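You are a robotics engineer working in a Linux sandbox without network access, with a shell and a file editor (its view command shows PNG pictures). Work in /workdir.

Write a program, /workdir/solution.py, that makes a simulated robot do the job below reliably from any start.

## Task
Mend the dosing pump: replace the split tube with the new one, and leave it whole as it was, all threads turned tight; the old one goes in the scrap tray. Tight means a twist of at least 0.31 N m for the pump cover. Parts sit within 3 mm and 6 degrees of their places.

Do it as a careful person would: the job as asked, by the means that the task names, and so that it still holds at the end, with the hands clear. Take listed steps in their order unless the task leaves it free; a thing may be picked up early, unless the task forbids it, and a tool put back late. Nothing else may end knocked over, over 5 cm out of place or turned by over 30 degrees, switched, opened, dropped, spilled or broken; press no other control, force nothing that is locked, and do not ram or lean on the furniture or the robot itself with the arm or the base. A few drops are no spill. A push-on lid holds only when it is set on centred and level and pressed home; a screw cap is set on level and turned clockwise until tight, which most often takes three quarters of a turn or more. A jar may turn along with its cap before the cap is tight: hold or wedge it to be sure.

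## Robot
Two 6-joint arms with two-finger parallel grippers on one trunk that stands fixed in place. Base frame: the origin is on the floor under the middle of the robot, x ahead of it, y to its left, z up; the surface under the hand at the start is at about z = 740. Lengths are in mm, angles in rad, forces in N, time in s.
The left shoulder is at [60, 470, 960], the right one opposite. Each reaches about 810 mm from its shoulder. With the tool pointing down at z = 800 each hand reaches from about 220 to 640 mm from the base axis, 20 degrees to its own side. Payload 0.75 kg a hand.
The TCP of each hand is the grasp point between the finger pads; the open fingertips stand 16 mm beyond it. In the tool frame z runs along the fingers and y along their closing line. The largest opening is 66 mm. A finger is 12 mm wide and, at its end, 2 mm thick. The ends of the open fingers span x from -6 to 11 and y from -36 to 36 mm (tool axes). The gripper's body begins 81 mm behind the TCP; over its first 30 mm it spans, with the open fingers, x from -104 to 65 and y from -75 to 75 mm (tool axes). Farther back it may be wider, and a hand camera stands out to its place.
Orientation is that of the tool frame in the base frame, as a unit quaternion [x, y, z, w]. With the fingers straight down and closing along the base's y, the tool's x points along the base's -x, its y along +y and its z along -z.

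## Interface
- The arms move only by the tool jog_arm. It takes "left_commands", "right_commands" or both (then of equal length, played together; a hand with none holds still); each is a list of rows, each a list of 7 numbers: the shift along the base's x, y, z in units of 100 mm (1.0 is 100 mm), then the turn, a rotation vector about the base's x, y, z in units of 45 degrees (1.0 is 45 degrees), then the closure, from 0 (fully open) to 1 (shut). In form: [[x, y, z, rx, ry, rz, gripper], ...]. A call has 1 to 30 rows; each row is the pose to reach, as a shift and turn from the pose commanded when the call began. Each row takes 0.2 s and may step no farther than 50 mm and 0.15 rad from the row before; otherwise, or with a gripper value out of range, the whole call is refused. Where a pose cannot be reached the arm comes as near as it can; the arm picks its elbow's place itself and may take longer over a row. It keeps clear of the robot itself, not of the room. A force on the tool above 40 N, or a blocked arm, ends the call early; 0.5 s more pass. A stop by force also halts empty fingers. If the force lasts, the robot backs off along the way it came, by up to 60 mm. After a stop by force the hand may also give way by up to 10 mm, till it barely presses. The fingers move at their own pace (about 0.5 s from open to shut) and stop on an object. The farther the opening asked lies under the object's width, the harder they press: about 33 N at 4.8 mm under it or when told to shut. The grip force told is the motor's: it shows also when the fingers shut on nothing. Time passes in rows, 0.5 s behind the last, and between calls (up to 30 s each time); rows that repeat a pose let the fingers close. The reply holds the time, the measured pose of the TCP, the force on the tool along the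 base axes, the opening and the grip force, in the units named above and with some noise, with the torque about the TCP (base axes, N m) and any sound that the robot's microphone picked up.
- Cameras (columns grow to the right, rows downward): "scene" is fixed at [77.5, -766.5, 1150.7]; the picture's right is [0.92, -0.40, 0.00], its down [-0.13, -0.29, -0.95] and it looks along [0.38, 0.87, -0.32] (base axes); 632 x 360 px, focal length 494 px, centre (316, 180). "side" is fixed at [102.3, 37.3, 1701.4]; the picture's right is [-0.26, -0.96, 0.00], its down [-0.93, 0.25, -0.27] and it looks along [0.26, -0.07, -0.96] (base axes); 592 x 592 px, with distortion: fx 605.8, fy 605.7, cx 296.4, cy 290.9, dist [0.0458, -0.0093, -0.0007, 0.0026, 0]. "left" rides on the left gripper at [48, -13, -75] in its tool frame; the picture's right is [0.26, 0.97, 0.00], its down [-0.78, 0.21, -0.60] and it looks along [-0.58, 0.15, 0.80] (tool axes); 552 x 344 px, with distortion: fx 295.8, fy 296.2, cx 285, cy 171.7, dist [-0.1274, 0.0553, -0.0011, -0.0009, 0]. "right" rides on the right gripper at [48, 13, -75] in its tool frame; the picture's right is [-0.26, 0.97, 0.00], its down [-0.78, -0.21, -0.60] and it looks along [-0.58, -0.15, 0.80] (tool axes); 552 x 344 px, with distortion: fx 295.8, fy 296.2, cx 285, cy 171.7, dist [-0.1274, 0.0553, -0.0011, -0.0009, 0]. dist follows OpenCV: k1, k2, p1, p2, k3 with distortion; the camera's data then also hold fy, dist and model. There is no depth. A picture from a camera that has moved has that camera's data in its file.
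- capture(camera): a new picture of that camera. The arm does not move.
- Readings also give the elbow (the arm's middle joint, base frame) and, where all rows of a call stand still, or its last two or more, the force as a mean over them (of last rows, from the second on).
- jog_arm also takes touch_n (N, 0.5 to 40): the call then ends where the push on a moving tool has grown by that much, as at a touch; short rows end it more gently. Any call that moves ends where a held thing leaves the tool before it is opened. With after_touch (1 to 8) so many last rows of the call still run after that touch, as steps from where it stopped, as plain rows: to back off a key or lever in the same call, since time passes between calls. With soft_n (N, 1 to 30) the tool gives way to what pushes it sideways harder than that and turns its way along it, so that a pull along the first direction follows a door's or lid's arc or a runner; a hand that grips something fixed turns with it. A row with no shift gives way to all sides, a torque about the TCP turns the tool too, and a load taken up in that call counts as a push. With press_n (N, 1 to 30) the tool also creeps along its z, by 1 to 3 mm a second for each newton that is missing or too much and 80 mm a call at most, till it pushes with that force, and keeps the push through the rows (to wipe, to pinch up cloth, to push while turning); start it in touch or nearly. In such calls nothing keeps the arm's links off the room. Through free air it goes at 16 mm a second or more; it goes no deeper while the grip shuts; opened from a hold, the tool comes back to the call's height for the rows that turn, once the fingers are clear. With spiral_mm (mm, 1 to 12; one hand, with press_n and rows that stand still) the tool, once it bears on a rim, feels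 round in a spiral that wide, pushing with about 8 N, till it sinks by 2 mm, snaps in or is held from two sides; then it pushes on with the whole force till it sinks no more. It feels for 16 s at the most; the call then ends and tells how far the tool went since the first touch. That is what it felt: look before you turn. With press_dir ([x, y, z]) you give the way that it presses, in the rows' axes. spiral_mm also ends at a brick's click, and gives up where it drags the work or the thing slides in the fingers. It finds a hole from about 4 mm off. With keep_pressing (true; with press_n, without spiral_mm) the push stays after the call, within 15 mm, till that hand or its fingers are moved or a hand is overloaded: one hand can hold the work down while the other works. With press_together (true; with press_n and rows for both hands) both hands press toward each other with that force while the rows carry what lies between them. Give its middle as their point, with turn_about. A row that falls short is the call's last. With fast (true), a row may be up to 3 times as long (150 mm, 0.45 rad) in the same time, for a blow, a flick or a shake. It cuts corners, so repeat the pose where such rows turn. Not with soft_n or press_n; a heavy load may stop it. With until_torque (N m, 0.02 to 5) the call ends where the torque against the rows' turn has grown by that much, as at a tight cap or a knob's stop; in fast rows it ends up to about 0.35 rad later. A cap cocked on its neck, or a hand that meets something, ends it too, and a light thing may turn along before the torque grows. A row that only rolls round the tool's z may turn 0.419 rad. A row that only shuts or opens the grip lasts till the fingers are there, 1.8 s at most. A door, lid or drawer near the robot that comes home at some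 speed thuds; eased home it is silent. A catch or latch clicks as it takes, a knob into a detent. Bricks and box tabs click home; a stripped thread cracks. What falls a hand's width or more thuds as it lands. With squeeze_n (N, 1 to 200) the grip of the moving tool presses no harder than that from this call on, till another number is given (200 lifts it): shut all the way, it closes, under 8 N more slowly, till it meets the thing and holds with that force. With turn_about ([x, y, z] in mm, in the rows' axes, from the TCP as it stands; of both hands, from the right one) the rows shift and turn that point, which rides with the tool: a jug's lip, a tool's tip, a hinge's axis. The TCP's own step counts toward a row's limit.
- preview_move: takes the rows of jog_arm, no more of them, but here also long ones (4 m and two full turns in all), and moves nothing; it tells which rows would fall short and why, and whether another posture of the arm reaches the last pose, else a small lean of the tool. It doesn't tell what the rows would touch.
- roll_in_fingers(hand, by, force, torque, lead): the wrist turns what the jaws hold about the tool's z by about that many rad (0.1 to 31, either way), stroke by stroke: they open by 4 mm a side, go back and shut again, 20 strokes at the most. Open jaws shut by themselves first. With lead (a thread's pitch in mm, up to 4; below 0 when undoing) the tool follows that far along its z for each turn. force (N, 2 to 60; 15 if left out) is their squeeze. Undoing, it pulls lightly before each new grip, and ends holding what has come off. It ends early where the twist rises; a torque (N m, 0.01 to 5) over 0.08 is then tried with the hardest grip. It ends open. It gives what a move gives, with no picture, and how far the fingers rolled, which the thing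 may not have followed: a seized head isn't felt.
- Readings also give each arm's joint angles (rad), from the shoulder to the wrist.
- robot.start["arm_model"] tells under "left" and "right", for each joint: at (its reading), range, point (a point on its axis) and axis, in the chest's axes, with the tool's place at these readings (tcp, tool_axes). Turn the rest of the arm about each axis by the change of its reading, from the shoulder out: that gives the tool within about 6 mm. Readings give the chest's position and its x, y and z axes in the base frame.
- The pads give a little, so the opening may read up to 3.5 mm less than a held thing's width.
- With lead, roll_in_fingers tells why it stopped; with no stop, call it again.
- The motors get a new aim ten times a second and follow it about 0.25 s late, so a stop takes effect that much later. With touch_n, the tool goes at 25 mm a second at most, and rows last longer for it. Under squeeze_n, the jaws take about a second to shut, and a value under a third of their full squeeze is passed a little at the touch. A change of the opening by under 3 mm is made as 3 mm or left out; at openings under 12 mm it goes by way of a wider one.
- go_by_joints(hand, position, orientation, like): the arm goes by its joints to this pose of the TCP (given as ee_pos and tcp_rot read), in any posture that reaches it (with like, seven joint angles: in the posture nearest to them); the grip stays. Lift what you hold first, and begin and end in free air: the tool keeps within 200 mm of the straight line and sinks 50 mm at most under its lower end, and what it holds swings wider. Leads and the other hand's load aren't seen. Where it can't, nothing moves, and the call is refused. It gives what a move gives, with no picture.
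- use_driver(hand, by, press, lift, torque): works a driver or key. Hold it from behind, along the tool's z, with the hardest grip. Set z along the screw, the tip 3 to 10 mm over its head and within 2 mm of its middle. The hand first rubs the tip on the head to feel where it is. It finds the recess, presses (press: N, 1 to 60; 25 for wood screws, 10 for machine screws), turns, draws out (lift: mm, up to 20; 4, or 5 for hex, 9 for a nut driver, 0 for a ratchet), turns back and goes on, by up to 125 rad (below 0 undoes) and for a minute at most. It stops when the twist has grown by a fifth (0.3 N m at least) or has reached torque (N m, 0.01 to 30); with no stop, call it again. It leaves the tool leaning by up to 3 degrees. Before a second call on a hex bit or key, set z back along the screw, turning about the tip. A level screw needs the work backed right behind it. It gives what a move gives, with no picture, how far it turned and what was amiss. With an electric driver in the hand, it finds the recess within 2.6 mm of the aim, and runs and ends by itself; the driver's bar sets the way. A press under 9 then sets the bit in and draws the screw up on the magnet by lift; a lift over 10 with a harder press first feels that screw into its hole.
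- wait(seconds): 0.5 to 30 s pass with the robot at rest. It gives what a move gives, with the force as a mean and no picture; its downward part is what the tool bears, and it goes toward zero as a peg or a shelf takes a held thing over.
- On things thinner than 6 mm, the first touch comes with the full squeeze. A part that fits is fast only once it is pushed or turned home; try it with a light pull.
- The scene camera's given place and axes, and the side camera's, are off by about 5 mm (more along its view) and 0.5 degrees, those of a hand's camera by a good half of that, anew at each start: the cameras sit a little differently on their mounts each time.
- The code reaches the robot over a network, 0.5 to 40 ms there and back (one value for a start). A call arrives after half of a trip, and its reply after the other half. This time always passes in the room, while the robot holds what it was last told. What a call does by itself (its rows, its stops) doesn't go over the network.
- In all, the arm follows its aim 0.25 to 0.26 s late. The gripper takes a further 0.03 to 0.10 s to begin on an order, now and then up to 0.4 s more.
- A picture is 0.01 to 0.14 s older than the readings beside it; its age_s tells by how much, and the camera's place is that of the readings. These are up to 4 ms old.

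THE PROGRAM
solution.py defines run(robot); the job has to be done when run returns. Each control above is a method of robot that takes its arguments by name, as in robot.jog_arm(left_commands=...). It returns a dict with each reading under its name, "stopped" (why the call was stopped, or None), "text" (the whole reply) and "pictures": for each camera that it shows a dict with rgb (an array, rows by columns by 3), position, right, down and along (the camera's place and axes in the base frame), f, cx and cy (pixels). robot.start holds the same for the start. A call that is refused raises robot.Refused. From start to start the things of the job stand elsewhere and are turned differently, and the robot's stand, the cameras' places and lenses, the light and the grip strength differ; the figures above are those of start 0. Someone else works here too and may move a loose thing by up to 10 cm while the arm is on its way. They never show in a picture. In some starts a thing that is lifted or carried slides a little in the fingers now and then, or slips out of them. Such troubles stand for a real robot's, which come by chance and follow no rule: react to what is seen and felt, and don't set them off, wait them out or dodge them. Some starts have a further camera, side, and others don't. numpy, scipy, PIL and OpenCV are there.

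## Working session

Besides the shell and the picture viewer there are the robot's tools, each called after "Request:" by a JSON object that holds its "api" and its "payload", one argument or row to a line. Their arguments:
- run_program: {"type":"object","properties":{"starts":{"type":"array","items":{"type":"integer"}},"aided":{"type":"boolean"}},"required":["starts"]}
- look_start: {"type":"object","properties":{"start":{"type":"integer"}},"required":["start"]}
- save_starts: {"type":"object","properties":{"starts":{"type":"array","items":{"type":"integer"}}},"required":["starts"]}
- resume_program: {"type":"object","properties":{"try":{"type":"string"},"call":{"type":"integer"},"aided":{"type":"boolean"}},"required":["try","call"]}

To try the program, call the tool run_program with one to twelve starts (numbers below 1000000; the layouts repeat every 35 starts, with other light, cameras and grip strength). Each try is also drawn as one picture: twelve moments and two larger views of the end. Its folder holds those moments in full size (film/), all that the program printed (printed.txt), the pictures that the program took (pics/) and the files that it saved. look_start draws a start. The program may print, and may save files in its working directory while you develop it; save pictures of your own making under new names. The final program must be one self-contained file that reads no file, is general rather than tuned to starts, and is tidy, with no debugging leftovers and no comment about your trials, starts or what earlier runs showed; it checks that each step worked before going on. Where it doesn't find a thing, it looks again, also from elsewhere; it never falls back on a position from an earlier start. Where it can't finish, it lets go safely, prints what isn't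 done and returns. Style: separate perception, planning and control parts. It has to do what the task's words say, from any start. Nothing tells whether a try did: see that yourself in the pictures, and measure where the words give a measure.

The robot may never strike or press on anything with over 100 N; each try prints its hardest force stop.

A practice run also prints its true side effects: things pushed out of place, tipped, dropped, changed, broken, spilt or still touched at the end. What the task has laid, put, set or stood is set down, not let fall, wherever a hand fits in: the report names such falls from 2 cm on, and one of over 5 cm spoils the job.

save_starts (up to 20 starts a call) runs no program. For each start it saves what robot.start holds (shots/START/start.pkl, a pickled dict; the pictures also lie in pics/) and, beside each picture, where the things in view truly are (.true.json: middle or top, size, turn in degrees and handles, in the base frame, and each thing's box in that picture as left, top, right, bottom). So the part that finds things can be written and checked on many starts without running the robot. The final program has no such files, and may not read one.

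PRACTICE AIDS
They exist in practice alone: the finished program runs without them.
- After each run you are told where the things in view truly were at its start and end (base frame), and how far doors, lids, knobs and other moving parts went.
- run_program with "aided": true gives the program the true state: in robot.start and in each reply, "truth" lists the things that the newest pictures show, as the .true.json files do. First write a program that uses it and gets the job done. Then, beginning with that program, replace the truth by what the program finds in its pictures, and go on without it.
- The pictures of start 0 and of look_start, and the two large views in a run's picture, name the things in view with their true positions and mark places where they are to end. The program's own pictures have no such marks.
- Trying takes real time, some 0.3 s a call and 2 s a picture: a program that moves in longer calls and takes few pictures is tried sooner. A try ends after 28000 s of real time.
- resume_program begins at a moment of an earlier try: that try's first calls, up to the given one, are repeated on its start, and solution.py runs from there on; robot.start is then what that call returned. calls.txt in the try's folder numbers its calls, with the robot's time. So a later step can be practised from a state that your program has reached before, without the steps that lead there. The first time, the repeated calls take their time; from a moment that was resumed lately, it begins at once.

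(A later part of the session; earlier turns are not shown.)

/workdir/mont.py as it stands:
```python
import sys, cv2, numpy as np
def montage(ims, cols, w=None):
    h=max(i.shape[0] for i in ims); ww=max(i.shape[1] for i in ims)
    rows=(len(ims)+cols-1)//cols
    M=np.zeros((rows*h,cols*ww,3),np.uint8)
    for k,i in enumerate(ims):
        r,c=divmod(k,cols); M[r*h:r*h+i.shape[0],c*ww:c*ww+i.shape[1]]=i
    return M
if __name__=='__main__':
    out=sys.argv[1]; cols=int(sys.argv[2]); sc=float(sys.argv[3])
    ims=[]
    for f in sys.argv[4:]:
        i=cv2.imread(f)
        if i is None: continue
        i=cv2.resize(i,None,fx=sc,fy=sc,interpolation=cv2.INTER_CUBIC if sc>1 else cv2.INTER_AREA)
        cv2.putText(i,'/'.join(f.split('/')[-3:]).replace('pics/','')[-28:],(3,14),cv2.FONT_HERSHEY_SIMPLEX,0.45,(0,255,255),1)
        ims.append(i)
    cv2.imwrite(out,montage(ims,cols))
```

View /workdir/v/m1.png

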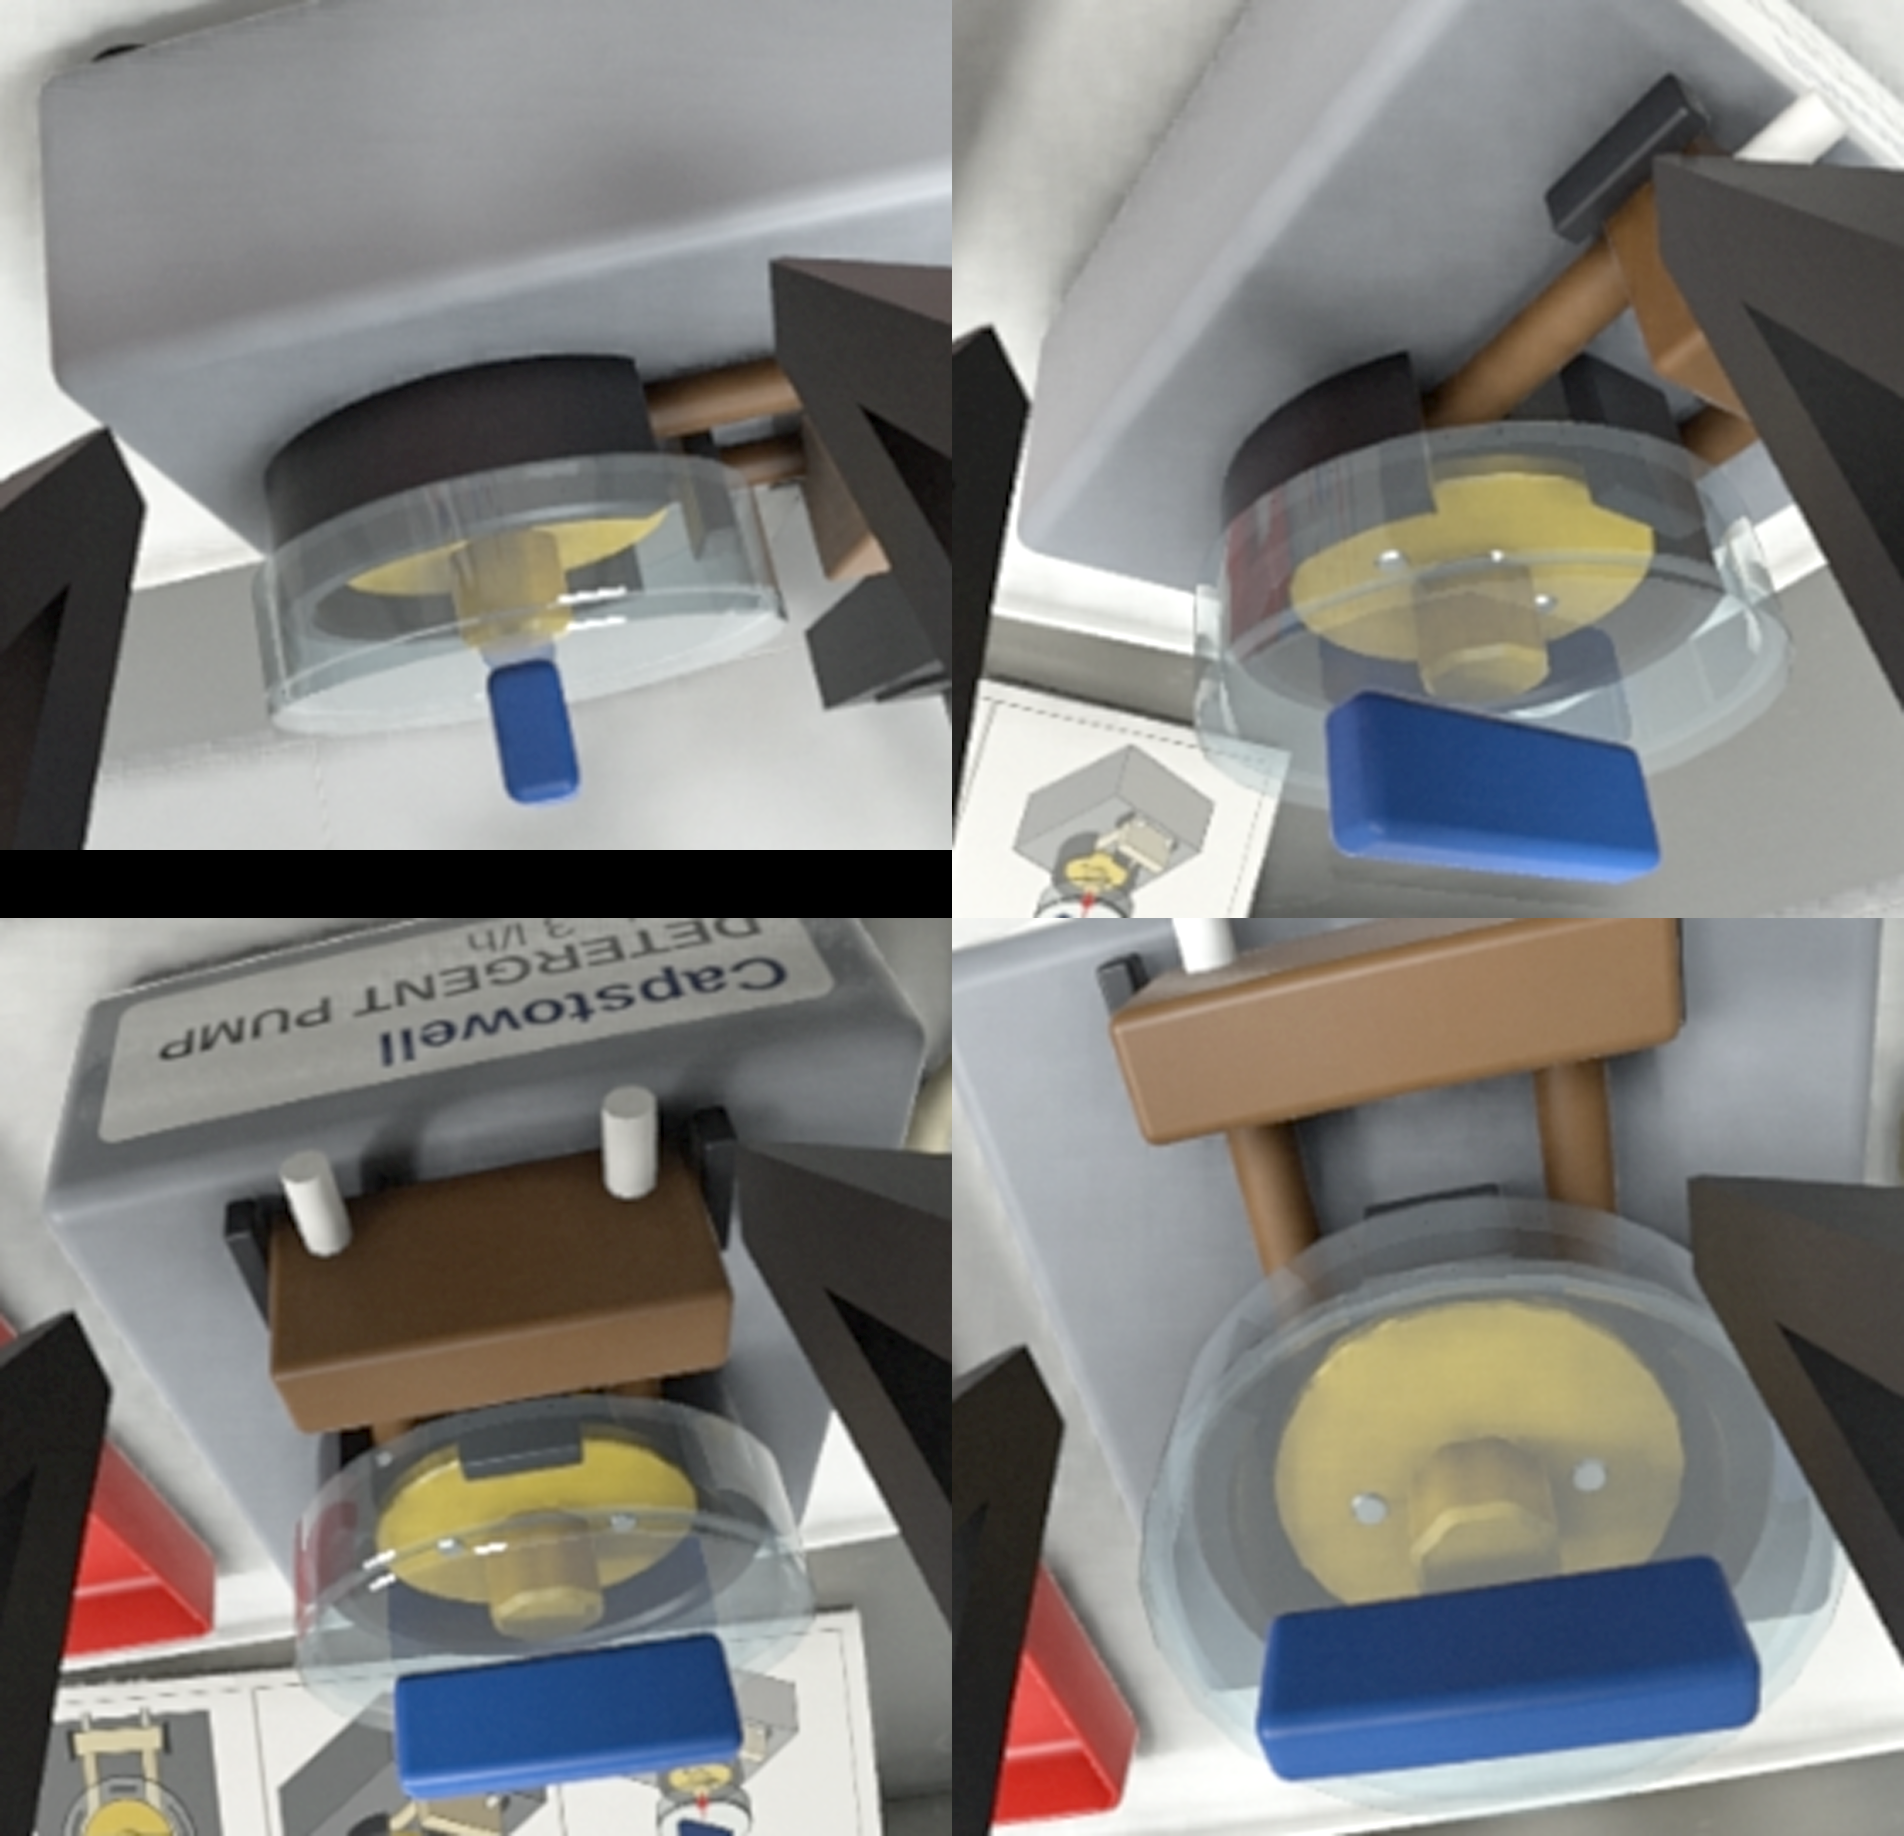

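```bash
cd /workdir; python3 mont.py v/m1.png 5 0.68 $(for s in $(seq 0 39); do echo shots/$s/pics/000_left.png; done); python3 - <<'E'
import pickle,numpy as np
from scipy.spatial.transform import Rotation as Rot
np.set_printoptions(suppress=True,precision=3,linewidth=200)
for s in range(0,40,3):
    d=pickle.load(open(f'/workdir/shots/{s}/start.pkl','rb'))
    for h in ('left','right'):
        p=d['pictures'][h]; R=Rot.from_quat(d[h+'_tcp_rot']).as_matrix()
        print(s,h,R.T@(p['position']-d[h+'_ee_pos']),R.T@p['right'],R.T@p['along'],p['f'],p['fy'],p['cx'],p['cy'],p['dist'][:2])
E
```

```text
0 left [ 48.425 -12.694 -74.752] [0.256 0.967 0.001] [-0.577  0.152  0.802] 295.8 296.2 285.0 171.7 [-0.127  0.055]
0 right [ 49.421  12.347 -74.644] [-0.255  0.967 -0.   ] [-0.575 -0.152  0.804] 295.8 296.2 285.0 171.7 [-0.127  0.055]
3 left [ 48.427 -12.741 -75.07 ] [0.255 0.967 0.   ] [-0.577  0.152  0.802] 295.8 296.2 285.0 171.7 [-0.127  0.055]
3 right [ 49.372  12.196 -74.672] [-0.257  0.966 -0.001] [-0.576 -0.152  0.803] 295.8 296.2 285.0 171.7 [-0.127  0.055]
6 left [ 48.72  -12.65  -74.564] [0.257 0.966 0.001] [-0.577  0.153  0.802] 295.8 296.2 285.0 171.7 [-0.127  0.055]
6 right [ 49.697  12.248 -74.495] [-0.255  0.967 -0.001] [-0.579 -0.152  0.801] 295.8 296.2 285.0 171.7 [-0.127  0.055]
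9 left [ 48.652 -12.748 -74.912] [0.255 0.967 0.002] [-0.578  0.151  0.802] 295.8 296.2 285.0 171.7 [-0.127  0.055]
9 right [ 49.348  12.147 -74.742] [-0.258  0.966  0.002] [-0.577 -0.155  0.802] 295.8 296.2 285.0 171.7 [-0.127  0.055]
12 left [ 48.599 -12.591 -74.836] [0.257 0.966 0.001] [-0.576  0.153  0.803] 295.8 296.2 285.0 171.7 [-0.127  0.055]
12 right [ 49.496  12.103 -74.564] [-0.256  0.967  0.002] [-0.576 -0.154  0.803] 295.8 296.2 285.0 171.7 [-0.127  0.055]
15 left [ 48.498 -12.59  -74.893] [0.256 0.967 0.001] [-0.577  0.152  0.802] 295.8 296.2 285.0 171.7 [-0.127  0.055]
15 right [ 49.422  12.3   -74.621] [-0.256  0.967 -0.   ] [-0.577 -0.153  0.803] 295.8 296.2 285.0 171.7 [-0.127  0.055]
18 left [ 48.651 -12.538 -74.967] [0.256 0.967 0.001] [-0.578  0.152  0.802] 295.8 296.2 285.0 171.7 [-0.127  0.055]
18 right [ 49.197  11.902 -74.563] [-0.256  0.967 -0.001] [-0.577 -0.152  0.803] 295.8 296.2 285.0 171.7 [-0.127  0.055]
21 left [ 48.377 -12.189 -75.273] [0.255 0.967 0.002] [-0.577  0.151  0.803] 295.8 296.2 285.0 171.7 [-0.127  0.055]
21 right [ 49.451  12.043 -74.845] [-0.257  0.966  0.   ] [-0.578 -0.154  0.801] 295.8 296.2 285.0 171.7 [-0.127  0.055]
24 left [ 48.825 -12.496 -74.688] [0.257 0.966 0.   ] [-0.577  0.153  0.802] 295.8 296.2 285.0 171.7 [-0.127  0.055]
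24 right [ 49.594  12.249 -74.593] [-0.256  0.967  0.001] [-0.576 -0.153  0.803] 295.8 296.2 285.0 171.7 [-0.127  0.055]
27 left [ 48.63  -12.941 -75.025] [ 0.257  0.966 -0.001] [-0.577  0.154  0.802] 295.8 296.2 285.0 171.7 [-0.127  0.055]
27 right [ 49.52   12.195 -74.567] [-0.255  0.967 -0.002] [-0.577 -0.151  0.803] 295.8 296.2 285.0 171.7 [-0.127  0.055]
30 left [ 48.646 -12.694 -74.788] [ 0.26   0.966 -0.001] [-0.575  0.155  0.804] 295.8 296.2 285.0 171.7 [-0.127  0.055]
30 right [ 49.369  12.401 -74.373] [-0.253  0.967 -0.   ] [-0.576 -0.151  0.803] 295.8 296.2 285.0 171.7 [-0.127  0.055]
33 left [ 48.706 -12.687 -75.092] [0.256 0.967 0.   ] [-0.579  0.153  0.801] 295.8 296.2 285.0 171.7 [-0.127  0.055]
33 right [ 49.444  12.246 -74.598] [-0.256  0.967 -0.002] [-0.578 -0.151  0.802] 295.8 296.2 285.0 171.7 [-0.127  0.055]
36 left [ 48.723 -12.737 -74.868] [0.256 0.967 0.   ] [-0.577  0.152  0.803] 295.8 296.2 285.0 171.7 [-0.127  0.055]
36 right [ 49.466  12.65  -74.451] [-0.257  0.966 -0.   ] [-0.576 -0.153  0.803] 295.8 296.2 285.0 171.7 [-0.127  0.055]
39 left [ 48.804 -12.347 -74.819] [0.256 0.967 0.001] [-0.577  0.152  0.803] 295.8 296.2 285.0 171.7 [-0.127  0.055]
39 right [ 49.545  12.197 -74.568] [-0.255  0.967 -0.001] [-0.577 -0.151  0.803] 295.8 296.2 285.0 171.7 [-0.127  0.055]
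```

View /workdir/v/m1.png

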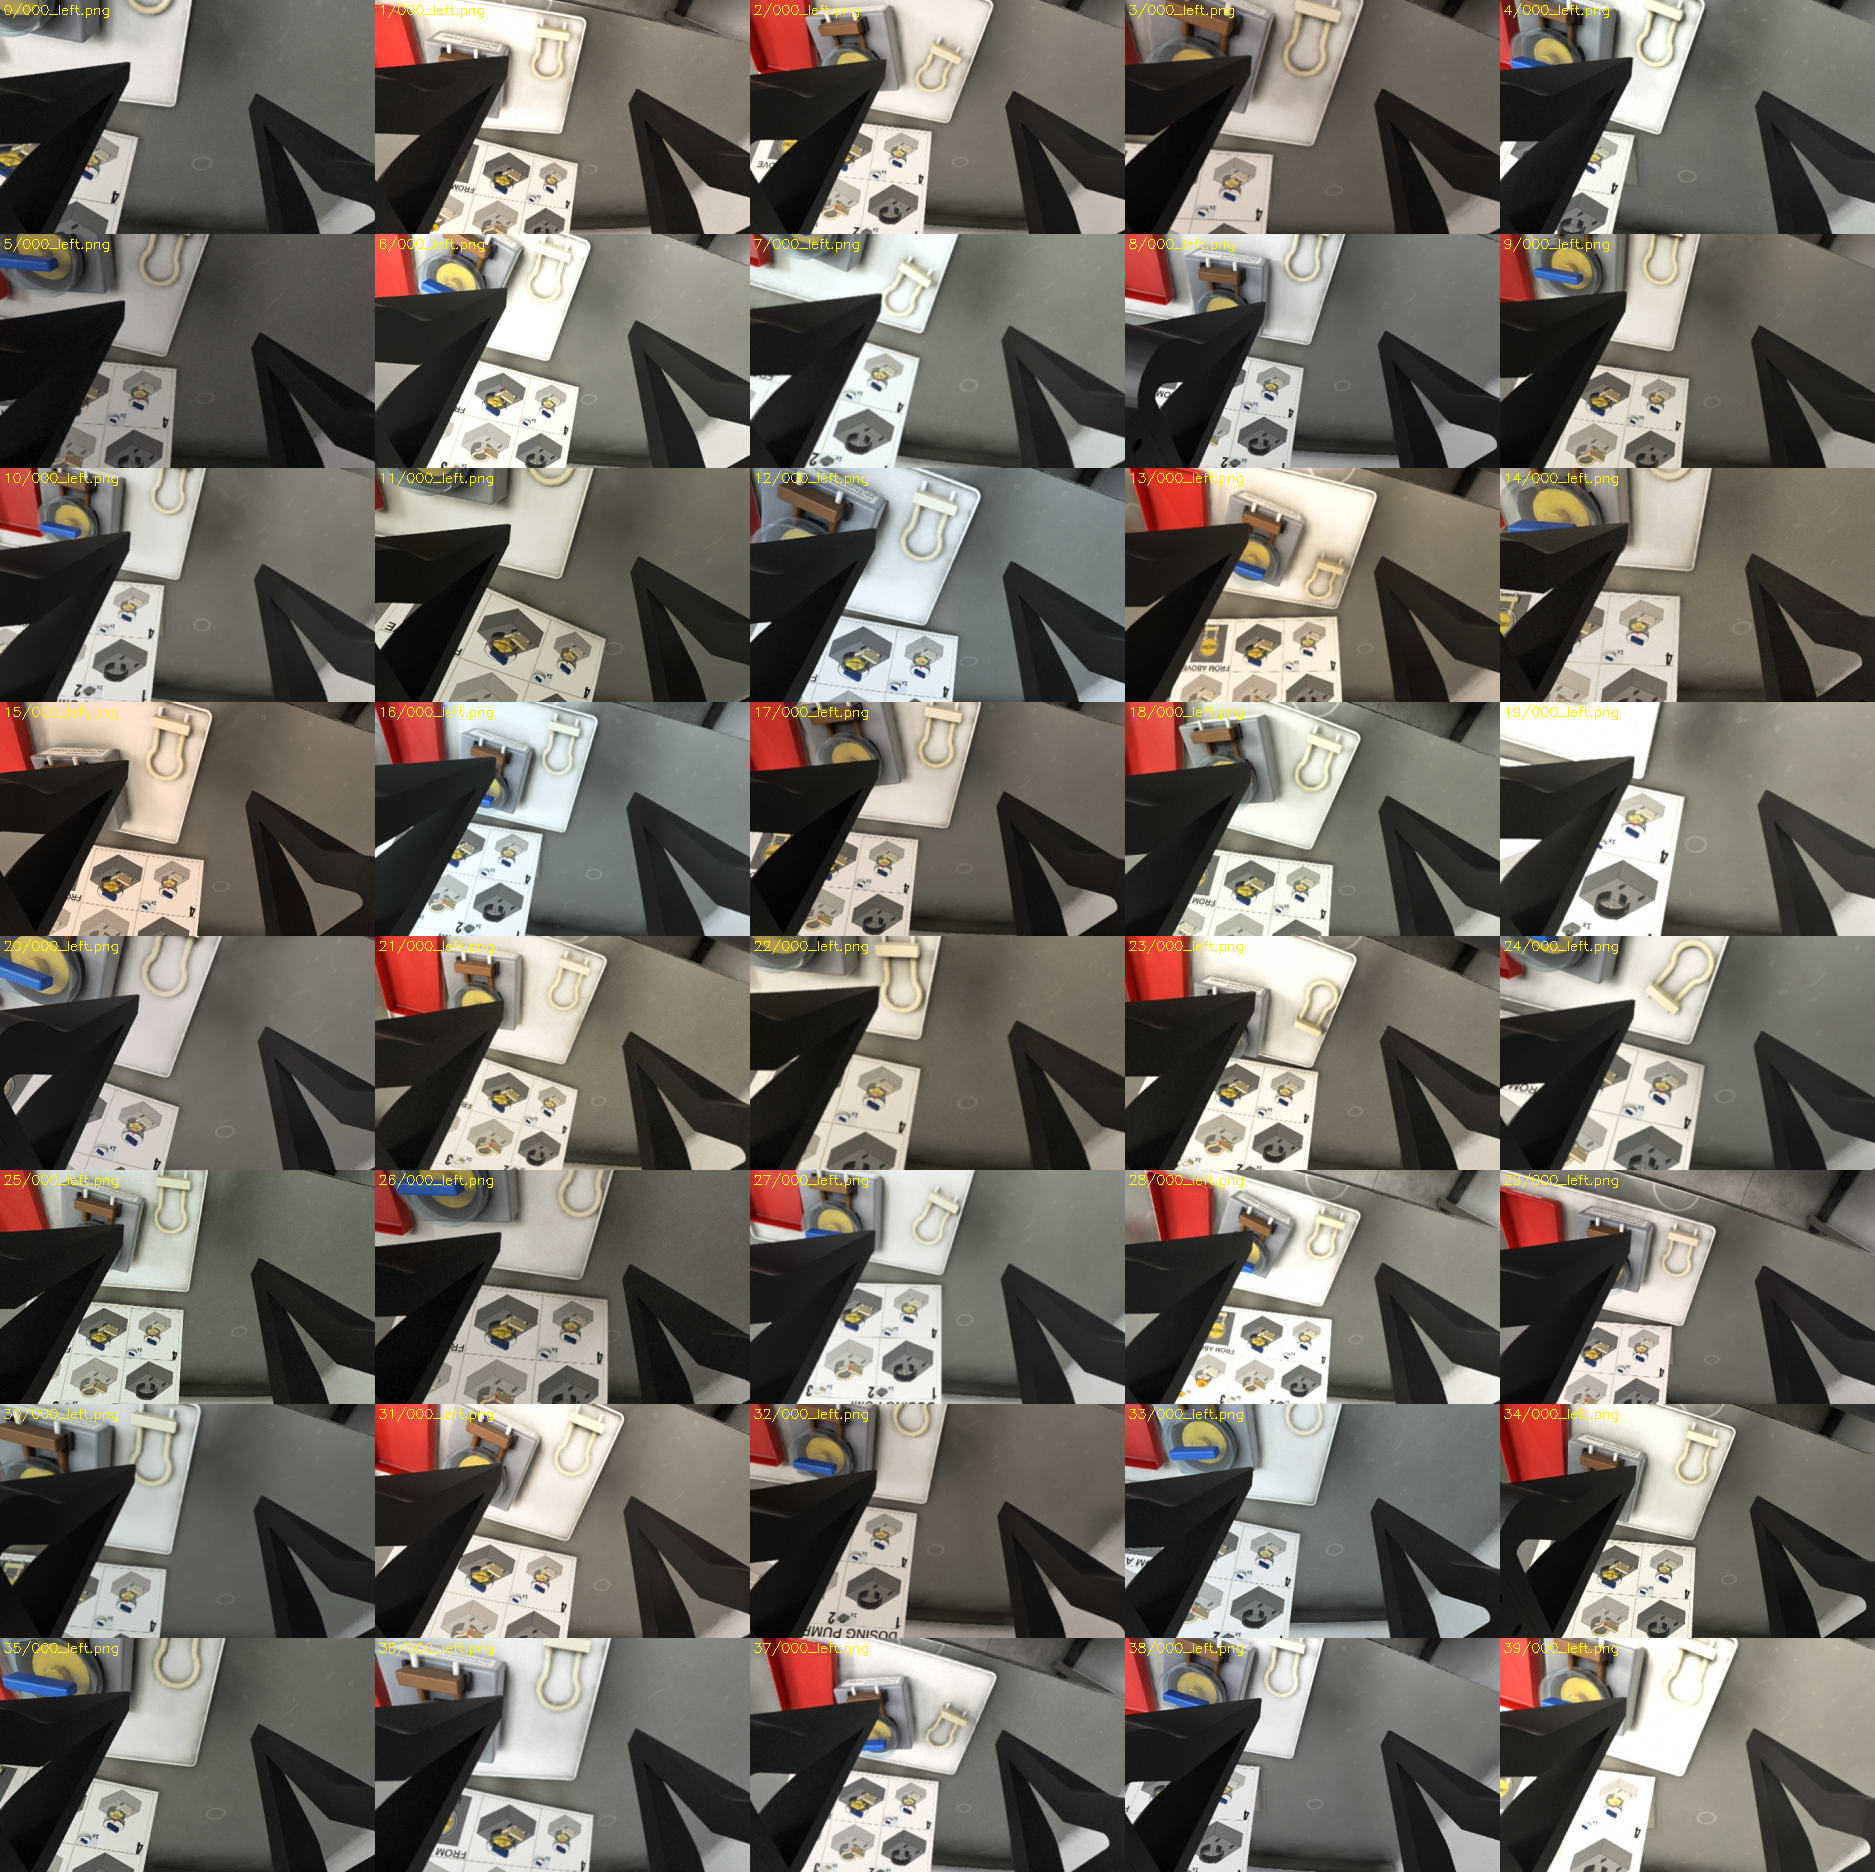

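```bash
cd /workdir; cat > vis.py <<'E'
import numpy as np, cv2
from scipy.spatial import ConvexHull
from scipy.spatial.transform import Rotation
np.set_printoptions(suppress=True,precision=2,linewidth=200)

def pose(position=(0,0,0), rotation=None):
    m=np.eye(4); m[:3,3]=position
    if rotation is not None: m[:3,:3]=rotation
    return m
def turn(v): return Rotation.from_rotvec(v).as_matrix()
def rotvec(m): return Rotation.from_matrix(m[:3,:3]).as_rotvec()
def yawed(x,y,z,yaw): return pose((x,y,z),turn((0,0,yaw)))
def inverse(m): return pose(-m[:3,:3].T@m[:3,3],m[:3,:3].T)
def apply(m,p): return np.asarray(p)@m[:3,:3].T+m[:3,3]
def unit(v):
    v=np.asarray(v,float); return v/np.linalg.norm(v,axis=-1,keepdims=True)

def box(x,y,z,r=0.0):
    out=[]
    dirs=unit([(1,0,0),(0,1,0),(0,0,1),(1,1,0),(1,0,1),(0,1,1),(1,1,1)]) if r else np.zeros((1,3))
    for sx in (0,1):
        for sy in (0,1):
            for sz in (0,1):
                s=np.array([sx,sy,sz])*2-1
                out.append(np.array([x[sx],y[sy],z[sz]])+r*s*(dirs-1))
    return np.vstack(out)
def prism(r,z,n,at=(0,0),phase=0.0):
    a=phase+np.arange(n)*2*np.pi/n
    return np.array([(at[0]+r*np.cos(t),at[1]+r*np.sin(t),h) for h in z for t in a])
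def hose(path,r,n=12):
    path=np.asarray(path,float); t=unit(np.diff(path,axis=0))
    m=unit(np.vstack([t[:1],t[:-1]+t[1:],t[-1:]]))
    side=unit(np.cross(m,(0,0,1))); up=np.cross(side,m)
    a=np.arange(n)*2*np.pi/n
    rings=path[:,None]+r*(np.cos(a)[None,:,None]*side[:,None]+np.sin(a)[None,:,None]*up[:,None])
    return [np.vstack(rings[i:i+2]) for i in range(len(t))]
def wall(r,z,a0,a1,n):
    a=np.radians(np.linspace(a0,a1,n+1))
    return [np.array([(q*np.cos(t),q*np.sin(t),h) for t in a[i:i+2] for q in r for h in z]) for i in range(n)]

class Shape:
    def __init__(self,pieces):
        self.stuffs=[s for s,_ in pieces]; self.solids=[]
        ends=[];normals=[];owner=[];n=0
        for k,(stuff,v) in enumerate(pieces):
            hull=ConvexHull(v); eq=hull.equations
            c=v.mean(0)
            self.solids.append((np.unique(eq.round(5),axis=0),c,np.linalg.norm(v-c,axis=1).max()))
            for f,(tri,nb) in enumerate(zip(hull.simplices,hull.neighbors)):
                for j in range(3):
                    if nb[j]>f and eq[f,:3]@eq[nb[j],:3]<0.99999:
                        ends.append((n+tri[j-1],n+tri[j-2])); normals.append((eq[f,:3],eq[nb[j],:3])); owner.append(k)
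            n+=len(v)
        self.verts=np.vstack([v for _,v in pieces]); self.ends=np.array(ends); self.normals=np.array(normals); self.owner=np.array(owner)
    def cast(self,origin,rays):
        depth=np.full(len(rays),np.inf); which=np.full(len(rays),-1)
        rr=(rays*rays).sum(1)
        for k,(eq,c,r) in enumerate(self.solids):
            d=c-origin
            near=np.flatnonzero((rays@d)**2>=(d@d-r*r)*rr)
            if not len(near): continue
            slope=rays[near]@eq[:,:3].T
            t=-(eq[:,:3]@origin+eq[:,3])/np.where(np.abs(slope)<1e-12,1e-12,slope)
            enter=np.where(slope<0,t,0).max(1); leave=np.where(slope>=0,t,np.inf).min(1)
            hit=(enter<leave)&(enter<depth[near])
            depth[near[hit]]=enter[hit]; which[near[hit]]=k
        return depth,which

class Picture:
    def __init__(self,data):
        self.rgb=np.asarray(data['rgb']); self.f=np.array([data['f'],data.get('fy',data['f'])]); self.c=np.array([data['cx'],data['cy']])
        self.dist=np.array(data.get('dist',np.zeros(5)),float)
        R=np.column_stack([data['right'],data['down'],data['along']]); u,_,vt=np.linalg.svd(R)
        self.pose=pose(data['position'],u@vt)
        self.h,self.w=self.rgb.shape[:2]
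        self.features()
    def features(self):
        im=self.rgb.astype(np.float32)
        sm=cv2.GaussianBlur(im,(0,0),1.2)[::2,::2].reshape(-1,3)
        ok=(sm.min(1)>45)&(sm.max(1)<248)&(sm.min(1)>0.68*sm.max(1))
        s=sm[ok]; lum=s.mean(1)
        s=s[lum>=np.percentile(lum,50)]
        gain=np.median(s/s.mean(1,keepdims=True),axis=0); self.gain=gain
        im=im/gain
        self.white=np.percentile(sm.mean(1),93)
        self.img=(im/self.white).astype(np.float32)
    def pixels(self,xy):
        x,y=xy[...,0],xy[...,1]; k1,k2,p1,p2,k3=self.dist
        r2=np.minimum(x*x+y*y,2.5); g=1+r2*(k1+r2*(k2+r2*k3))
        return np.stack([x*g+2*p1*x*y+p2*(r2+2*x*x),y*g+p1*(r2+2*y*y)+2*p2*x*y],-1)*self.f+self.c
    def project(self,p): return self.pixels(p[...,:2]/np.maximum(p[...,2:],1e-3))
    def rays(self,px):
        K=np.array([[self.f[0],0,self.c[0]],[0,self.f[1],self.c[1]],[0,0,1]])
        u=cv2.undistortPointsIter(np.asarray(px,float).reshape(-1,1,2),K,self.dist,None,None,(3,30,1e-7))[:,0]
        return np.c_[u,np.ones(len(u))]

# linear-ish sRGB colour of materials relative to the white tray
COL={'tray':(0.9,0.9,0.9),'body':(0.5,0.51,0.56),'black':(0.15,0.15,0.16),'finger':(0.08,0.08,0.08),'brown':(0.5,0.32,0.17),'cream':(0.9,0.84,0.62),
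     'yellow':(0.75,0.62,0.15),'blue':(0.08,0.22,0.6),'white':(0.95,0.95,0.95),'steel':(0.65,0.68,0.7),'red':(0.8,0.15,0.13),'glass':(0.5,0.55,0.57)}
NAMES=list(COL); RGB=np.array([COL[n] for n in NAMES])
OPP=np.array([[1/3,1/3,1/3],[0.5,0.5,-1],[1,-1,0]])

def cast(scene,rays):
    """scene: list of (shape, pose in camera)."""
    depth=np.full(len(rays),np.inf); stuff=np.zeros(len(rays),int)
    for shape,m in scene:
        inv=inverse(m)
        d,k=shape.cast(inv[:3,3],rays@inv[:3,:3].T)
        near=d<depth
        depth[near]=d[near]; stuff[near]=np.array([NAMES.index(s) for s in shape.stuffs])[k[near]]
    return depth,stuff

def outline(pic,shape,m,scene,step=3.0,guard=3.0,hand=False):
    """visible silhouette samples of shape at pose m (camera frame)"""
    eye=inverse(m)[:3,3]
    a=shape.verts[shape.ends[:,0]]
    facing=np.einsum('ekj,ej->ek',shape.normals,eye-a)>0
    e=np.flatnonzero(facing[:,0]!=facing[:,1])
    A=apply(m,shape.verts[shape.ends[e,0]]);B=apply(m,shape.verts[shape.ends[e,1]])
    ok=(A[:,2]>8)&(B[:,2]>8); e,A,B=e[ok],A[ok],B[ok]
    f=pic.f[0]
    d=B[:,:2]/B[:,2:]-A[:,:2]/A[:,2:]; L=np.linalg.norm(d,axis=1)*f+1e-9
    cum=np.cumsum(L); s=np.arange(step/2,cum[-1] if len(cum) else 0,step); i=np.searchsorted(cum,s); t=1-(cum[i]-s)/L[i]
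    t=t*A[i,2]/(t*A[i,2]+(1-t)*B[i,2])
    P=A[i]+t[:,None]*(B[i]-A[i]); e=e[i]
    n=unit(d[i]@np.array([[0,1],[-1,0.]]))
    xy=P[:,:2]/P[:,2:]
    C=apply(m,np.array([c for _,c,_ in shape.solids]))[shape.owner[e]]
    out=np.sign(np.einsum('ij,ij->i',np.c_[n,-(n*xy).sum(1)],-C)); n*=out[:,None]
    px=pic.pixels(xy); ok=(px[:,0]>4)&(px[:,0]<pic.w-5)&(px[:,1]>4)&(px[:,1]<pic.h-5)
    P,e,t,n,xy=P[ok],e[ok],t[ok],n[ok],xy[ok]
    N=len(P); one=np.ones((N,1))
    offs=(-0.3,1.0,guard,-guard)
    depth,stuff=cast(scene,np.vstack([np.c_[xy+n*o/f,one] for o in offs]))
    depth=depth.reshape(4,N); stuff=stuff.reshape(4,N)
    own=np.array([NAMES.index(s) for s in shape.stuffs])[shape.owner[e]]
    ok=(stuff[0]==own)&(depth[0]>P[:,2]-6)&(stuff[1]!=own)&(depth[1]>P[:,2]-4)&(stuff[2]==stuff[1])
    if not hand: ok&=(stuff[1]!=NAMES.index('finger'))&(stuff[3]!=NAMES.index('finger'))
    return dict(P=P[ok],e=e[ok],t=t[ok],n=n[ok],xy=xy[ok],own=own[ok],other=stuff[1][ok])

def match(pic,o,reach):
    """offset in px along the normal to the picture's edge, and its strength"""
    s=np.arange(-reach-1.5,reach+1.51,0.5); f=pic.f[0]
    n=o['n']; tang=n@np.array([[0,1],[-1,0.]])
    prof=0
    for k in (-1.,0,1.):
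        px=pic.pixels(o['xy'][:,None]+(s[None,:,None]*n[:,None]+k*tang[:,None])/f).astype(np.float32)
        prof=prof+cv2.remap(pic.img,px[...,0],px[...,1],cv2.INTER_LINEAR,borderMode=cv2.BORDER_REPLICATE)/3
    prof=prof@OPP.T
    want=(RGB[o['own']]-RGB[o['other']])@OPP.T
    chroma=np.linalg.norm(want[:,1:],axis=1)>0.15
    want=want*np.where(chroma[:,None],[0.15,1,1],[1,1,0])
    want=unit(want)
    v=np.einsum('ijk,ik->ij',prof,want)
    g=(v[:,:-4]+v[:,1:-3]-v[:,3:-1]-v[:,4:])/2
    s=s[2:-2]
    w=g*np.exp(-0.5*(s/(0.9*reach))**2)
    peak=np.zeros_like(g,bool); peak[:,1:-1]=(g[:,1:-1]>=g[:,:-2])&(g[:,1:-1]>g[:,2:])
    j=np.clip(np.where(peak,w,-1).argmax(1),1,len(s)-2); r=np.arange(len(j))
    a,b,c=g[r,j-1],g[r,j],g[r,j+1]
    off=s[j]+0.25*np.clip((a-c)/np.minimum(a-2*b+c,-1e-6),-2,2)
    return off,np.where(peak[r,j],b,0)

def jac(pic,o,centre):
    P=o['P']; n=o['n']
    g=np.c_[n,-(n*o['xy']).sum(1)]/P[:,2:]*pic.f[0]
    return np.c_[g,np.cross(P-centre,g)]

def nudge(m,d,centre):
    R=turn(d[3:]); return pose(centre+d[:3]-R@centre,R)@m

def fit(pic,group,m,others,reaches=(14,9,6,4,3,2.5),sig=(30,0.15),hand=False):
    """group: list of (shape, pose relative to m)"""
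    m0=m.copy(); prior=np.diag(1/np.repeat(sig,3)**2)
    for reach in reaches:
        scene=[(s,m@r) for s,r in group]+others
        os_=[outline(pic,s,m@r,scene,hand=hand) for s,r in group]
        o={k:np.concatenate([q[k] for q in os_]) for k in os_[0]}
        if len(o['P'])<10: return m,dict(n=0,good=0,rms=9,o=o)
        off,st=match(pic,o,reach)
        centre=m0[:3,3]*0+m[:3,3]; J=jac(pic,o,centre)
        w0=np.clip((st-0.02)/0.1,0,1)
        drift=np.r_[m[:3,3]-m0[:3,3],rotvec(m@inverse(m0))]
        d=np.zeros(6)
        for sc in np.geomspace(reach,max(0.6,reach/5),8):
            r=off-J@d; w=w0/(1+(r/sc)**2)**2
            H=(J*w[:,None]).T@J/4+prior
            d=np.linalg.solve(H,(J*w[:,None]).T@off/4-prior@drift)
        m=nudge(m,d,centre)
    r=off-J@d; inl=(np.abs(r)<1.2)&(w0>0.2)
    return m,dict(n=len(r),good=inl.mean(),rms=np.sqrt((r[inl]**2).mean()) if inl.any() else 9,sd=np.sqrt(np.diag(np.linalg.inv(H))),o=o,off=off,w=w,r=r,st=st)

def draw(pic,scene,s=2,info=None,gamma=0.75):
    im=cv2.resize(np.clip((np.clip(pic.img,0,2)*0.85)**gamma*255,0,255).astype(np.uint8)[...,::-1],None,fx=s,fy=s,interpolation=cv2.INTER_CUBIC)
    for shape,m in scene:
        o=outline(pic,shape,m,scene,step=2,guard=1,hand=True)
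        for p in (pic.pixels(o['xy'])+0.5)*s-0.5: cv2.circle(im,tuple(int(v) for v in np.round(p*16)),12,(0,255,0),-1,cv2.LINE_AA,4)
    for inf in info or []:
        if 'off' in inf:
            o=inf['o']
            for p,w in zip((pic.pixels(o['xy']+o['n']*inf['off'][:,None]/pic.f[0])+0.5)*s-0.5,inf['w']):
                cv2.circle(im,tuple(int(v) for v in np.round(p*16)),12,(0,0,255) if w<0.3 else (255,0,255),-1,cv2.LINE_AA,4)
    return im
E
cat > models.py <<'E'
from vis import *
D=dict(bx=65,by0=-87.5,by1=57.5,bz=-58,br=4,ri=36,ro=42,rz=28,ra=-40,mx=10,my0=-42,my1=-36,gx0=31.5,gx1=36,gy0=-82,gy1=-60,gz=10,
 kx=30,ky0=-78,ky1=-64,kz=34,kr=1.5,lr=29.5,lx=21,lz=8,tr=5,nz=8,nr=3.2,ny=-92,
 dr=31,dz0=17,dz1=21,hr=10.8,hz=38,px=17,pr=3,pz=21.5,wx=30,wy=6,wz0=46,wz1=68,wr=2.5,cr=47.5,cz0=21,
 ftx0=-5,ftx1=5,fty=2,ftz=16,fbx0=-10,fbx1=12,fby=25,fby2=25)
def pump(d):
    p=[('body',box((-d['bx'],d['bx']),(d['by0'],d['by1']),(d['bz'],0),d['br']))]
    p+=[('black',v) for v in wall((d['ri'],d['ro']),(0,d['rz']),d['ra'],180-d['ra'],20)]
    p+=[('black',box((-d['mx'],d['mx']),(d['my0'],d['my1']),(0,d['rz'])))]
    p+=[('black',box(x,(d['gy0'],d['gy1']),(0,d['gz']))) for x in ((d['gx0'],d['gx1']),(-d['gx1'],-d['gx0']))]
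    return p
def tube(d,stuff):
    a0=np.arccos(d['lx']/d['lr']); a=np.linspace(-a0+0.12,np.pi+a0-0.12,19)
    loop=[(d['lr']*np.cos(t),d['lr']*np.sin(t),d['lz']) for t in a]
    path=[(d['lx'],d['ky1'],d['lz']),(d['lx'],-d['lr']*np.sin(a0)-5,d['lz'])]+loop+[(-d['lx'],-d['lr']*np.sin(a0)-5,d['lz']),(-d['lx'],d['ky1'],d['lz'])]
    p=[(stuff,box((-d['kx'],d['kx']),(d['ky0'],d['ky1']),(0,d['kz']),d['kr']))]+[(stuff,v) for v in hose(path,d['tr'])]
    p+=[('white',hose([(x,d['ky0'],d['nz']),(x,d['ny'],d['nz'])],d['nr'])[0]) for x in (d['lx'],-d['lx'])]
    return p
def rotor(d):
    return [('yellow',prism(d['dr'],(d['dz0'],d['dz1']),40)),('yellow',prism(d['hr'],(d['dz1'],d['hz']),8,phase=np.pi/8))]+[('steel',prism(d['pr'],(d['dz1'],d['pz']),12,(x,0))) for x in (d['px'],-d['px'])]
def wing(d):
    return [('blue',box((-d['wx'],d['wx']),(-d['wy'],d['wy']),(d['wz0'],d['wz1']),d['wr']))]
def finger(d,side):
    z=-40
    blade=np.array([(d['ftx0'],0,d['ftz']),(d['ftx1'],0,d['ftz']),(d['ftx0'],d['fty'],d['ftz']),(d['ftx1'],d['fty'],d['ftz']),(d['fbx0'],0,z),(d['fbx1'],0,z),(d['fbx0'],d['fby2'],z),(d['fbx1'],d['fby'],z)],float)
    return [('finger',blade*(1,side,1))]
def mount(h):
    s=1 if h=='left' else -1
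    x=unit((s*0.256,0.9667,0)); z=np.array((-0.577,s*0.1527,0.8025)); z=unit(z-x*(x@z))
    return pose((48.6,-12.6,-74.9) if h=='left' else (49.45,12.25,-74.6),np.column_stack([x,np.cross(z,x),z]))
E
cat > tri.py <<'E'
import pickle
from models import *
from mont import montage
L=pickle.load(open('runs/005_start0/log.pkl','rb'))
# polygons of the dark region
for h,r,p,_ in L:
    pic=Picture(p); g=cv2.GaussianBlur(pic.img.mean(2),(0,0),0.8)
    g=cv2.resize(g,None,fx=4,fy=4,interpolation=cv2.INTER_CUBIC)
    m=(g<0.45).astype(np.uint8); m[:4*70]=0
    cs,_=cv2.findContours(m,cv2.RETR_EXTERNAL,cv2.CHAIN_APPROX_NONE)
    print(h,r[h+'_width'])
    for c in cs:
        if cv2.contourArea(c)>50000: print('   ',[tuple(np.round((q+0.5)/4-0.5,1).tolist()) for q in cv2.approxPolyDP(c,8,True)[:,0]])
E
python3 tri.py
```

```text
left 66.0
    [(375.4, 138.9), (365.6, 160.4), (396.1, 343.4), (469.4, 343.4), (457.9, 303.4), (415.9, 214.4), (474.1, 279.6), (538.9, 299.9), (551.4, 310.6), (551.4, 241.6), (384.4, 141.1)]
    [(191.4, 91.6), (-0.4, 115.1), (-0.4, 211.1), (58.1, 210.9), (-0.4, 274.1), (-0.4, 343.4), (78.1, 343.4), (154.9, 184.4), (188.9, 120.6)]
left 50.0
    [(356.1, 132.9), (346.1, 156.1), (370.4, 343.4), (445.4, 343.4), (433.6, 298.9), (397.9, 219.6), (442.9, 275.6), (499.4, 293.9), (508.9, 301.9), (511.6, 311.1), (509.1, 318.9), (473.6, 343.4), (551.4, 343.4), (551.4, 240.4), (530.4, 238.1), (514.1, 231.9)]
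    [(214.4, 97.1), (195.1, 97.9), (26.4, 129.9), (-0.4, 125.9), (-0.4, 343.4), (117.6, 343.4), (211.6, 122.4)]
left 33.0
    [(333.1, 127.9), (324.6, 151.1), (341.9, 343.4), (418.4, 343.4), (407.6, 296.1), (383.1, 236.9), (406.4, 270.4), (457.6, 288.9), (465.1, 297.4), (466.6, 306.1), (463.9, 313.9), (427.1, 343.4), (551.4, 343.4), (551.4, 239.4), (487.6, 227.9), (338.4, 128.1)]
    [(239.6, 103.1), (192.1, 111.4), (74.9, 141.4), (19.9, 127.1), (-0.4, 127.1), (-0.4, 343.4), (157.1, 343.4), (235.4, 128.1)]
left 20.0
    [(315.9, 123.4), (307.9, 146.9), (318.6, 343.4), (551.4, 343.4), (551.4, 254.6), (530.6, 237.6), (513.4, 230.4), (465.4, 224.1), (320.9, 123.6)]
    [(258.9, 108.1), (253.6, 107.1), (113.4, 149.4), (71.4, 138.1), (53.4, 139.4), (34.4, 148.1), (19.1, 160.1), (-0.4, 182.6), (-0.4, 343.4), (186.4, 343.4)]
left 12.0
    [(305.1, 120.1), (297.6, 141.9), (304.1, 343.4), (536.1, 343.4), (533.1, 337.1), (542.6, 322.9), (546.4, 310.4), (546.1, 288.4), (535.4, 258.6), (521.1, 241.1), (497.1, 227.1), (449.1, 220.9), (327.6, 133.1)]
    [(270.4, 110.6), (191.1, 134.1), (138.1, 154.1), (96.4, 144.1), (79.4, 149.1), (65.4, 159.1), (45.1, 183.4), (29.1, 216.1), (21.9, 247.9), (23.1, 268.4), (-0.4, 293.9), (-0.4, 343.4), (203.9, 343.4)]
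left 0.0
    [(504.6, 273.6), (493.9, 245.4), (479.9, 229.1), (463.9, 220.4), (416.6, 213.1), (286.1, 114.6), (180.1, 162.1), (150.1, 155.9), (139.4, 160.4), (131.1, 168.1), (114.4, 192.6), (103.4, 216.9), (93.1, 254.4), (91.9, 279.9), (55.1, 343.4), (259.6, 343.4), (261.4, 309.6), (276.1, 265.9), (277.1, 343.4), (497.4, 343.4), (492.1, 332.1), (504.6, 306.1)]
left 66.0
    [(375.4, 138.9), (365.6, 160.6), (396.1, 343.4), (469.4, 343.4), (457.9, 303.4), (415.9, 214.4), (474.1, 279.6), (538.9, 299.9), (551.4, 310.6), (551.4, 241.6), (382.6, 140.1)]
    [(190.9, 91.4), (-0.4, 115.1), (-0.4, 211.1), (58.1, 210.9), (-0.4, 274.1), (-0.4, 343.4), (78.1, 343.4), (145.9, 202.4), (189.6, 118.9)]
right 66.0
    [(191.9, 126.1), (181.4, 129.1), (-0.4, 229.4), (-0.4, 295.1), (80.6, 272.9), (150.9, 201.1), (103.1, 297.4), (88.6, 343.4), (168.4, 343.4), (202.6, 149.1)]
    [(386.6, 76.1), (388.1, 104.9), (513.6, 343.4), (551.4, 343.4), (551.4, 215.4), (497.9, 170.4), (536.1, 192.4), (551.4, 191.4), (551.4, 85.1)]
right 50.0
    [(212.9, 120.1), (182.1, 135.4), (34.6, 221.9), (-0.4, 226.4), (-0.4, 343.4), (80.1, 343.4), (34.9, 313.9), (32.9, 305.1), (36.1, 296.1), (47.6, 286.9), (115.6, 267.6), (169.1, 204.9), (128.1, 294.6), (114.9, 343.4), (195.9, 343.4), (222.9, 146.6)]
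    [(361.6, 82.1), (364.4, 110.6), (470.6, 343.4), (551.4, 343.4), (551.4, 266.6), (493.9, 204.4), (551.4, 203.1), (551.4, 99.9)]
right 33.0
    [(236.4, 114.1), (209.6, 127.4), (71.1, 213.1), (-0.4, 222.9), (-0.4, 343.4), (132.6, 343.4), (87.9, 308.6), (84.9, 304.1), (85.9, 290.6), (98.1, 279.1), (155.6, 261.6), (186.9, 218.4), (155.4, 293.4), (143.9, 343.4), (226.9, 343.4), (245.6, 140.6)]
    [(335.4, 88.1), (339.1, 115.6), (427.1, 343.4), (551.4, 343.4), (551.4, 105.1), (513.1, 114.6)]
right 20.0
    [(254.9, 109.4), (236.1, 118.1), (98.9, 206.6), (34.1, 215.4), (-0.4, 229.9), (-0.4, 343.4), (251.6, 343.4), (263.1, 137.9)]
    [(315.4, 92.9), (321.1, 122.6), (395.4, 343.4), (551.4, 343.4), (551.4, 103.1), (469.9, 123.1)]
right 12.0
    [(266.4, 106.6), (248.1, 115.1), (117.4, 202.1), (52.1, 211.4), (31.6, 219.4), (18.1, 229.1), (-0.4, 250.1), (-0.4, 333.1), (2.9, 336.4), (-0.4, 343.4), (267.6, 343.4), (274.1, 130.4)]
    [(302.9, 96.4), (376.4, 343.4), (551.4, 343.4), (551.4, 120.9), (525.4, 111.1), (511.9, 111.1), (444.1, 128.1), (352.4, 105.1)]
right 0.0
    [(36.1, 271.4), (36.4, 298.1), (41.4, 313.9), (51.9, 329.4), (44.6, 343.4), (296.9, 343.4), (296.9, 208.6), (323.1, 302.1), (327.1, 343.4), (551.4, 343.4), (551.4, 294.9), (526.1, 264.9), (527.4, 240.9), (518.6, 201.6), (502.6, 167.1), (479.4, 138.1), (466.6, 129.1), (453.9, 124.9), (399.9, 137.1), (285.9, 100.4), (151.1, 193.9), (89.1, 203.1), (69.1, 212.4), (48.6, 235.1)]
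right 66.0
    [(191.9, 126.1), (181.4, 129.1), (-0.4, 229.4), (-0.4, 295.1), (80.6, 272.9), (150.6, 200.9), (100.4, 303.6), (88.6, 343.4), (168.4, 343.4), (202.4, 150.6)]
    [(386.6, 76.1), (388.1, 104.9), (513.6, 343.4), (551.4, 343.4), (551.4, 215.4), (498.1, 170.9), (535.9, 192.1), (551.4, 191.4), (551.4, 85.1)]
```

```bash
cd /workdir; cat > tri2.py <<'E'
import pickle
from models import *
from scipy.optimize import least_squares
L=pickle.load(open('runs/005_start0/log.pkl','rb'))
pics={h:Picture(p) for h,r,p,_ in L}
W=[66,49.5,33,19.8,11.9,0]
def tri(h,side,obs):
    M=inverse(mount(h))
    def res(p): return np.concatenate([pics[h].project(apply(M,p+np.array([0,side*W[k]/2,0])))-uv for k,uv in obs.items()])
    s=least_squares(res,[0,0,0.]); print(h,side,s.x,np.abs(s.fun).max())
print('apex')
tri('left',1,{0:(375.4,138.9),1:(356.1,132.9),2:(333.1,127.9),3:(315.9,123.4),4:(305.1,120.1)})
tri('left',-1,{0:(191.4,91.6),1:(214.4,97.1),2:(239.6,103.1),3:(258.9,108.1),4:(270.4,110.6)})
tri('right',-1,{0:(191.9,126.1),1:(212.9,120.1),2:(236.4,114.1),3:(254.9,109.4),4:(266.4,106.6)})
tri('right',1,{0:(386.6,76.1),1:(361.6,82.1),2:(335.4,88.1),3:(315.4,92.9),4:(302.9,96.4)})
print('far tip')
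tri('left',1,{0:(365.6,160.4),1:(346.1,156.1),2:(324.6,151.1),3:(307.9,146.9),4:(297.6,142.9)})
tri('left',-1,{0:(189.3,119.6),1:(211.6,122.4),2:(235.4,128.1)})
tri('right',1,{0:(388.1,104.9),1:(364.4,110.6),2:(339.1,115.6)})
print('knuckle')
tri('left',-1,{2:(74.9,141.4),3:(113.4,149.4),4:(138.1,154.1),5:(180.1,162.1)})
tri('left',-1,{2:(12,126.5),3:(63,138),4:(96.4,144.1),5:(150.1,155.9)})
tri('left',-1,{4:(23.1,268.4),5:(91.9,279.9)})
tri('left',1,{1:(514.1,231.9),2:(487.6,227.9),3:(465.4,224.1),4:(449.1,220.9),5:(416.6,213.1)})
tri('left',1,{0:(474.1,279.6),1:(442.9,275.6),2:(406.4,270.4)})
tri('left',1,{4:(533.1,337.1),5:(492.1,332.1)})
tri('left',1,{4:(497.1,227.1),5:(460,219.5)})
E
python3 tri2.py
```

```text
apex
left 1 [ 5.26  0.09 17.38] 0.9244156682194102
left -1 [ 5.79 -0.49 17.69] 0.8854832291799823
right -1 [11.87  1.93 15.6 ] 0.5564654284676465
right 1 [12.37  2.53 15.65] 0.48630684985397465
far tip
left 1 [-4.13  0.04 16.6 ] 1.3903056182141995
left -1 [-4.95 -0.53 19.17] 1.3319852662174299
right 1 [ 2.58  2.21 15.38] 0.5973033113078259
knuckle
left -1 [ 18.84 -22.24 -37.14] 2.331215426551097
left -1 [ 25.46 -23.94 -45.38] 3.386056527942401
left -1 [ 21.78 -23.7  -60.4 ] 0.019779189657981533
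left 1 [ 16.27  23.7  -34.56] 4.475461811526827
left 1 [  7.55   6.43 -41.64] 0.9649501818240651
left 1 [ 21.66  19.71 -60.32] 0.017887987817061912
left 1 [ 29.23  15.1  -50.21] 0.09719207152346598
```

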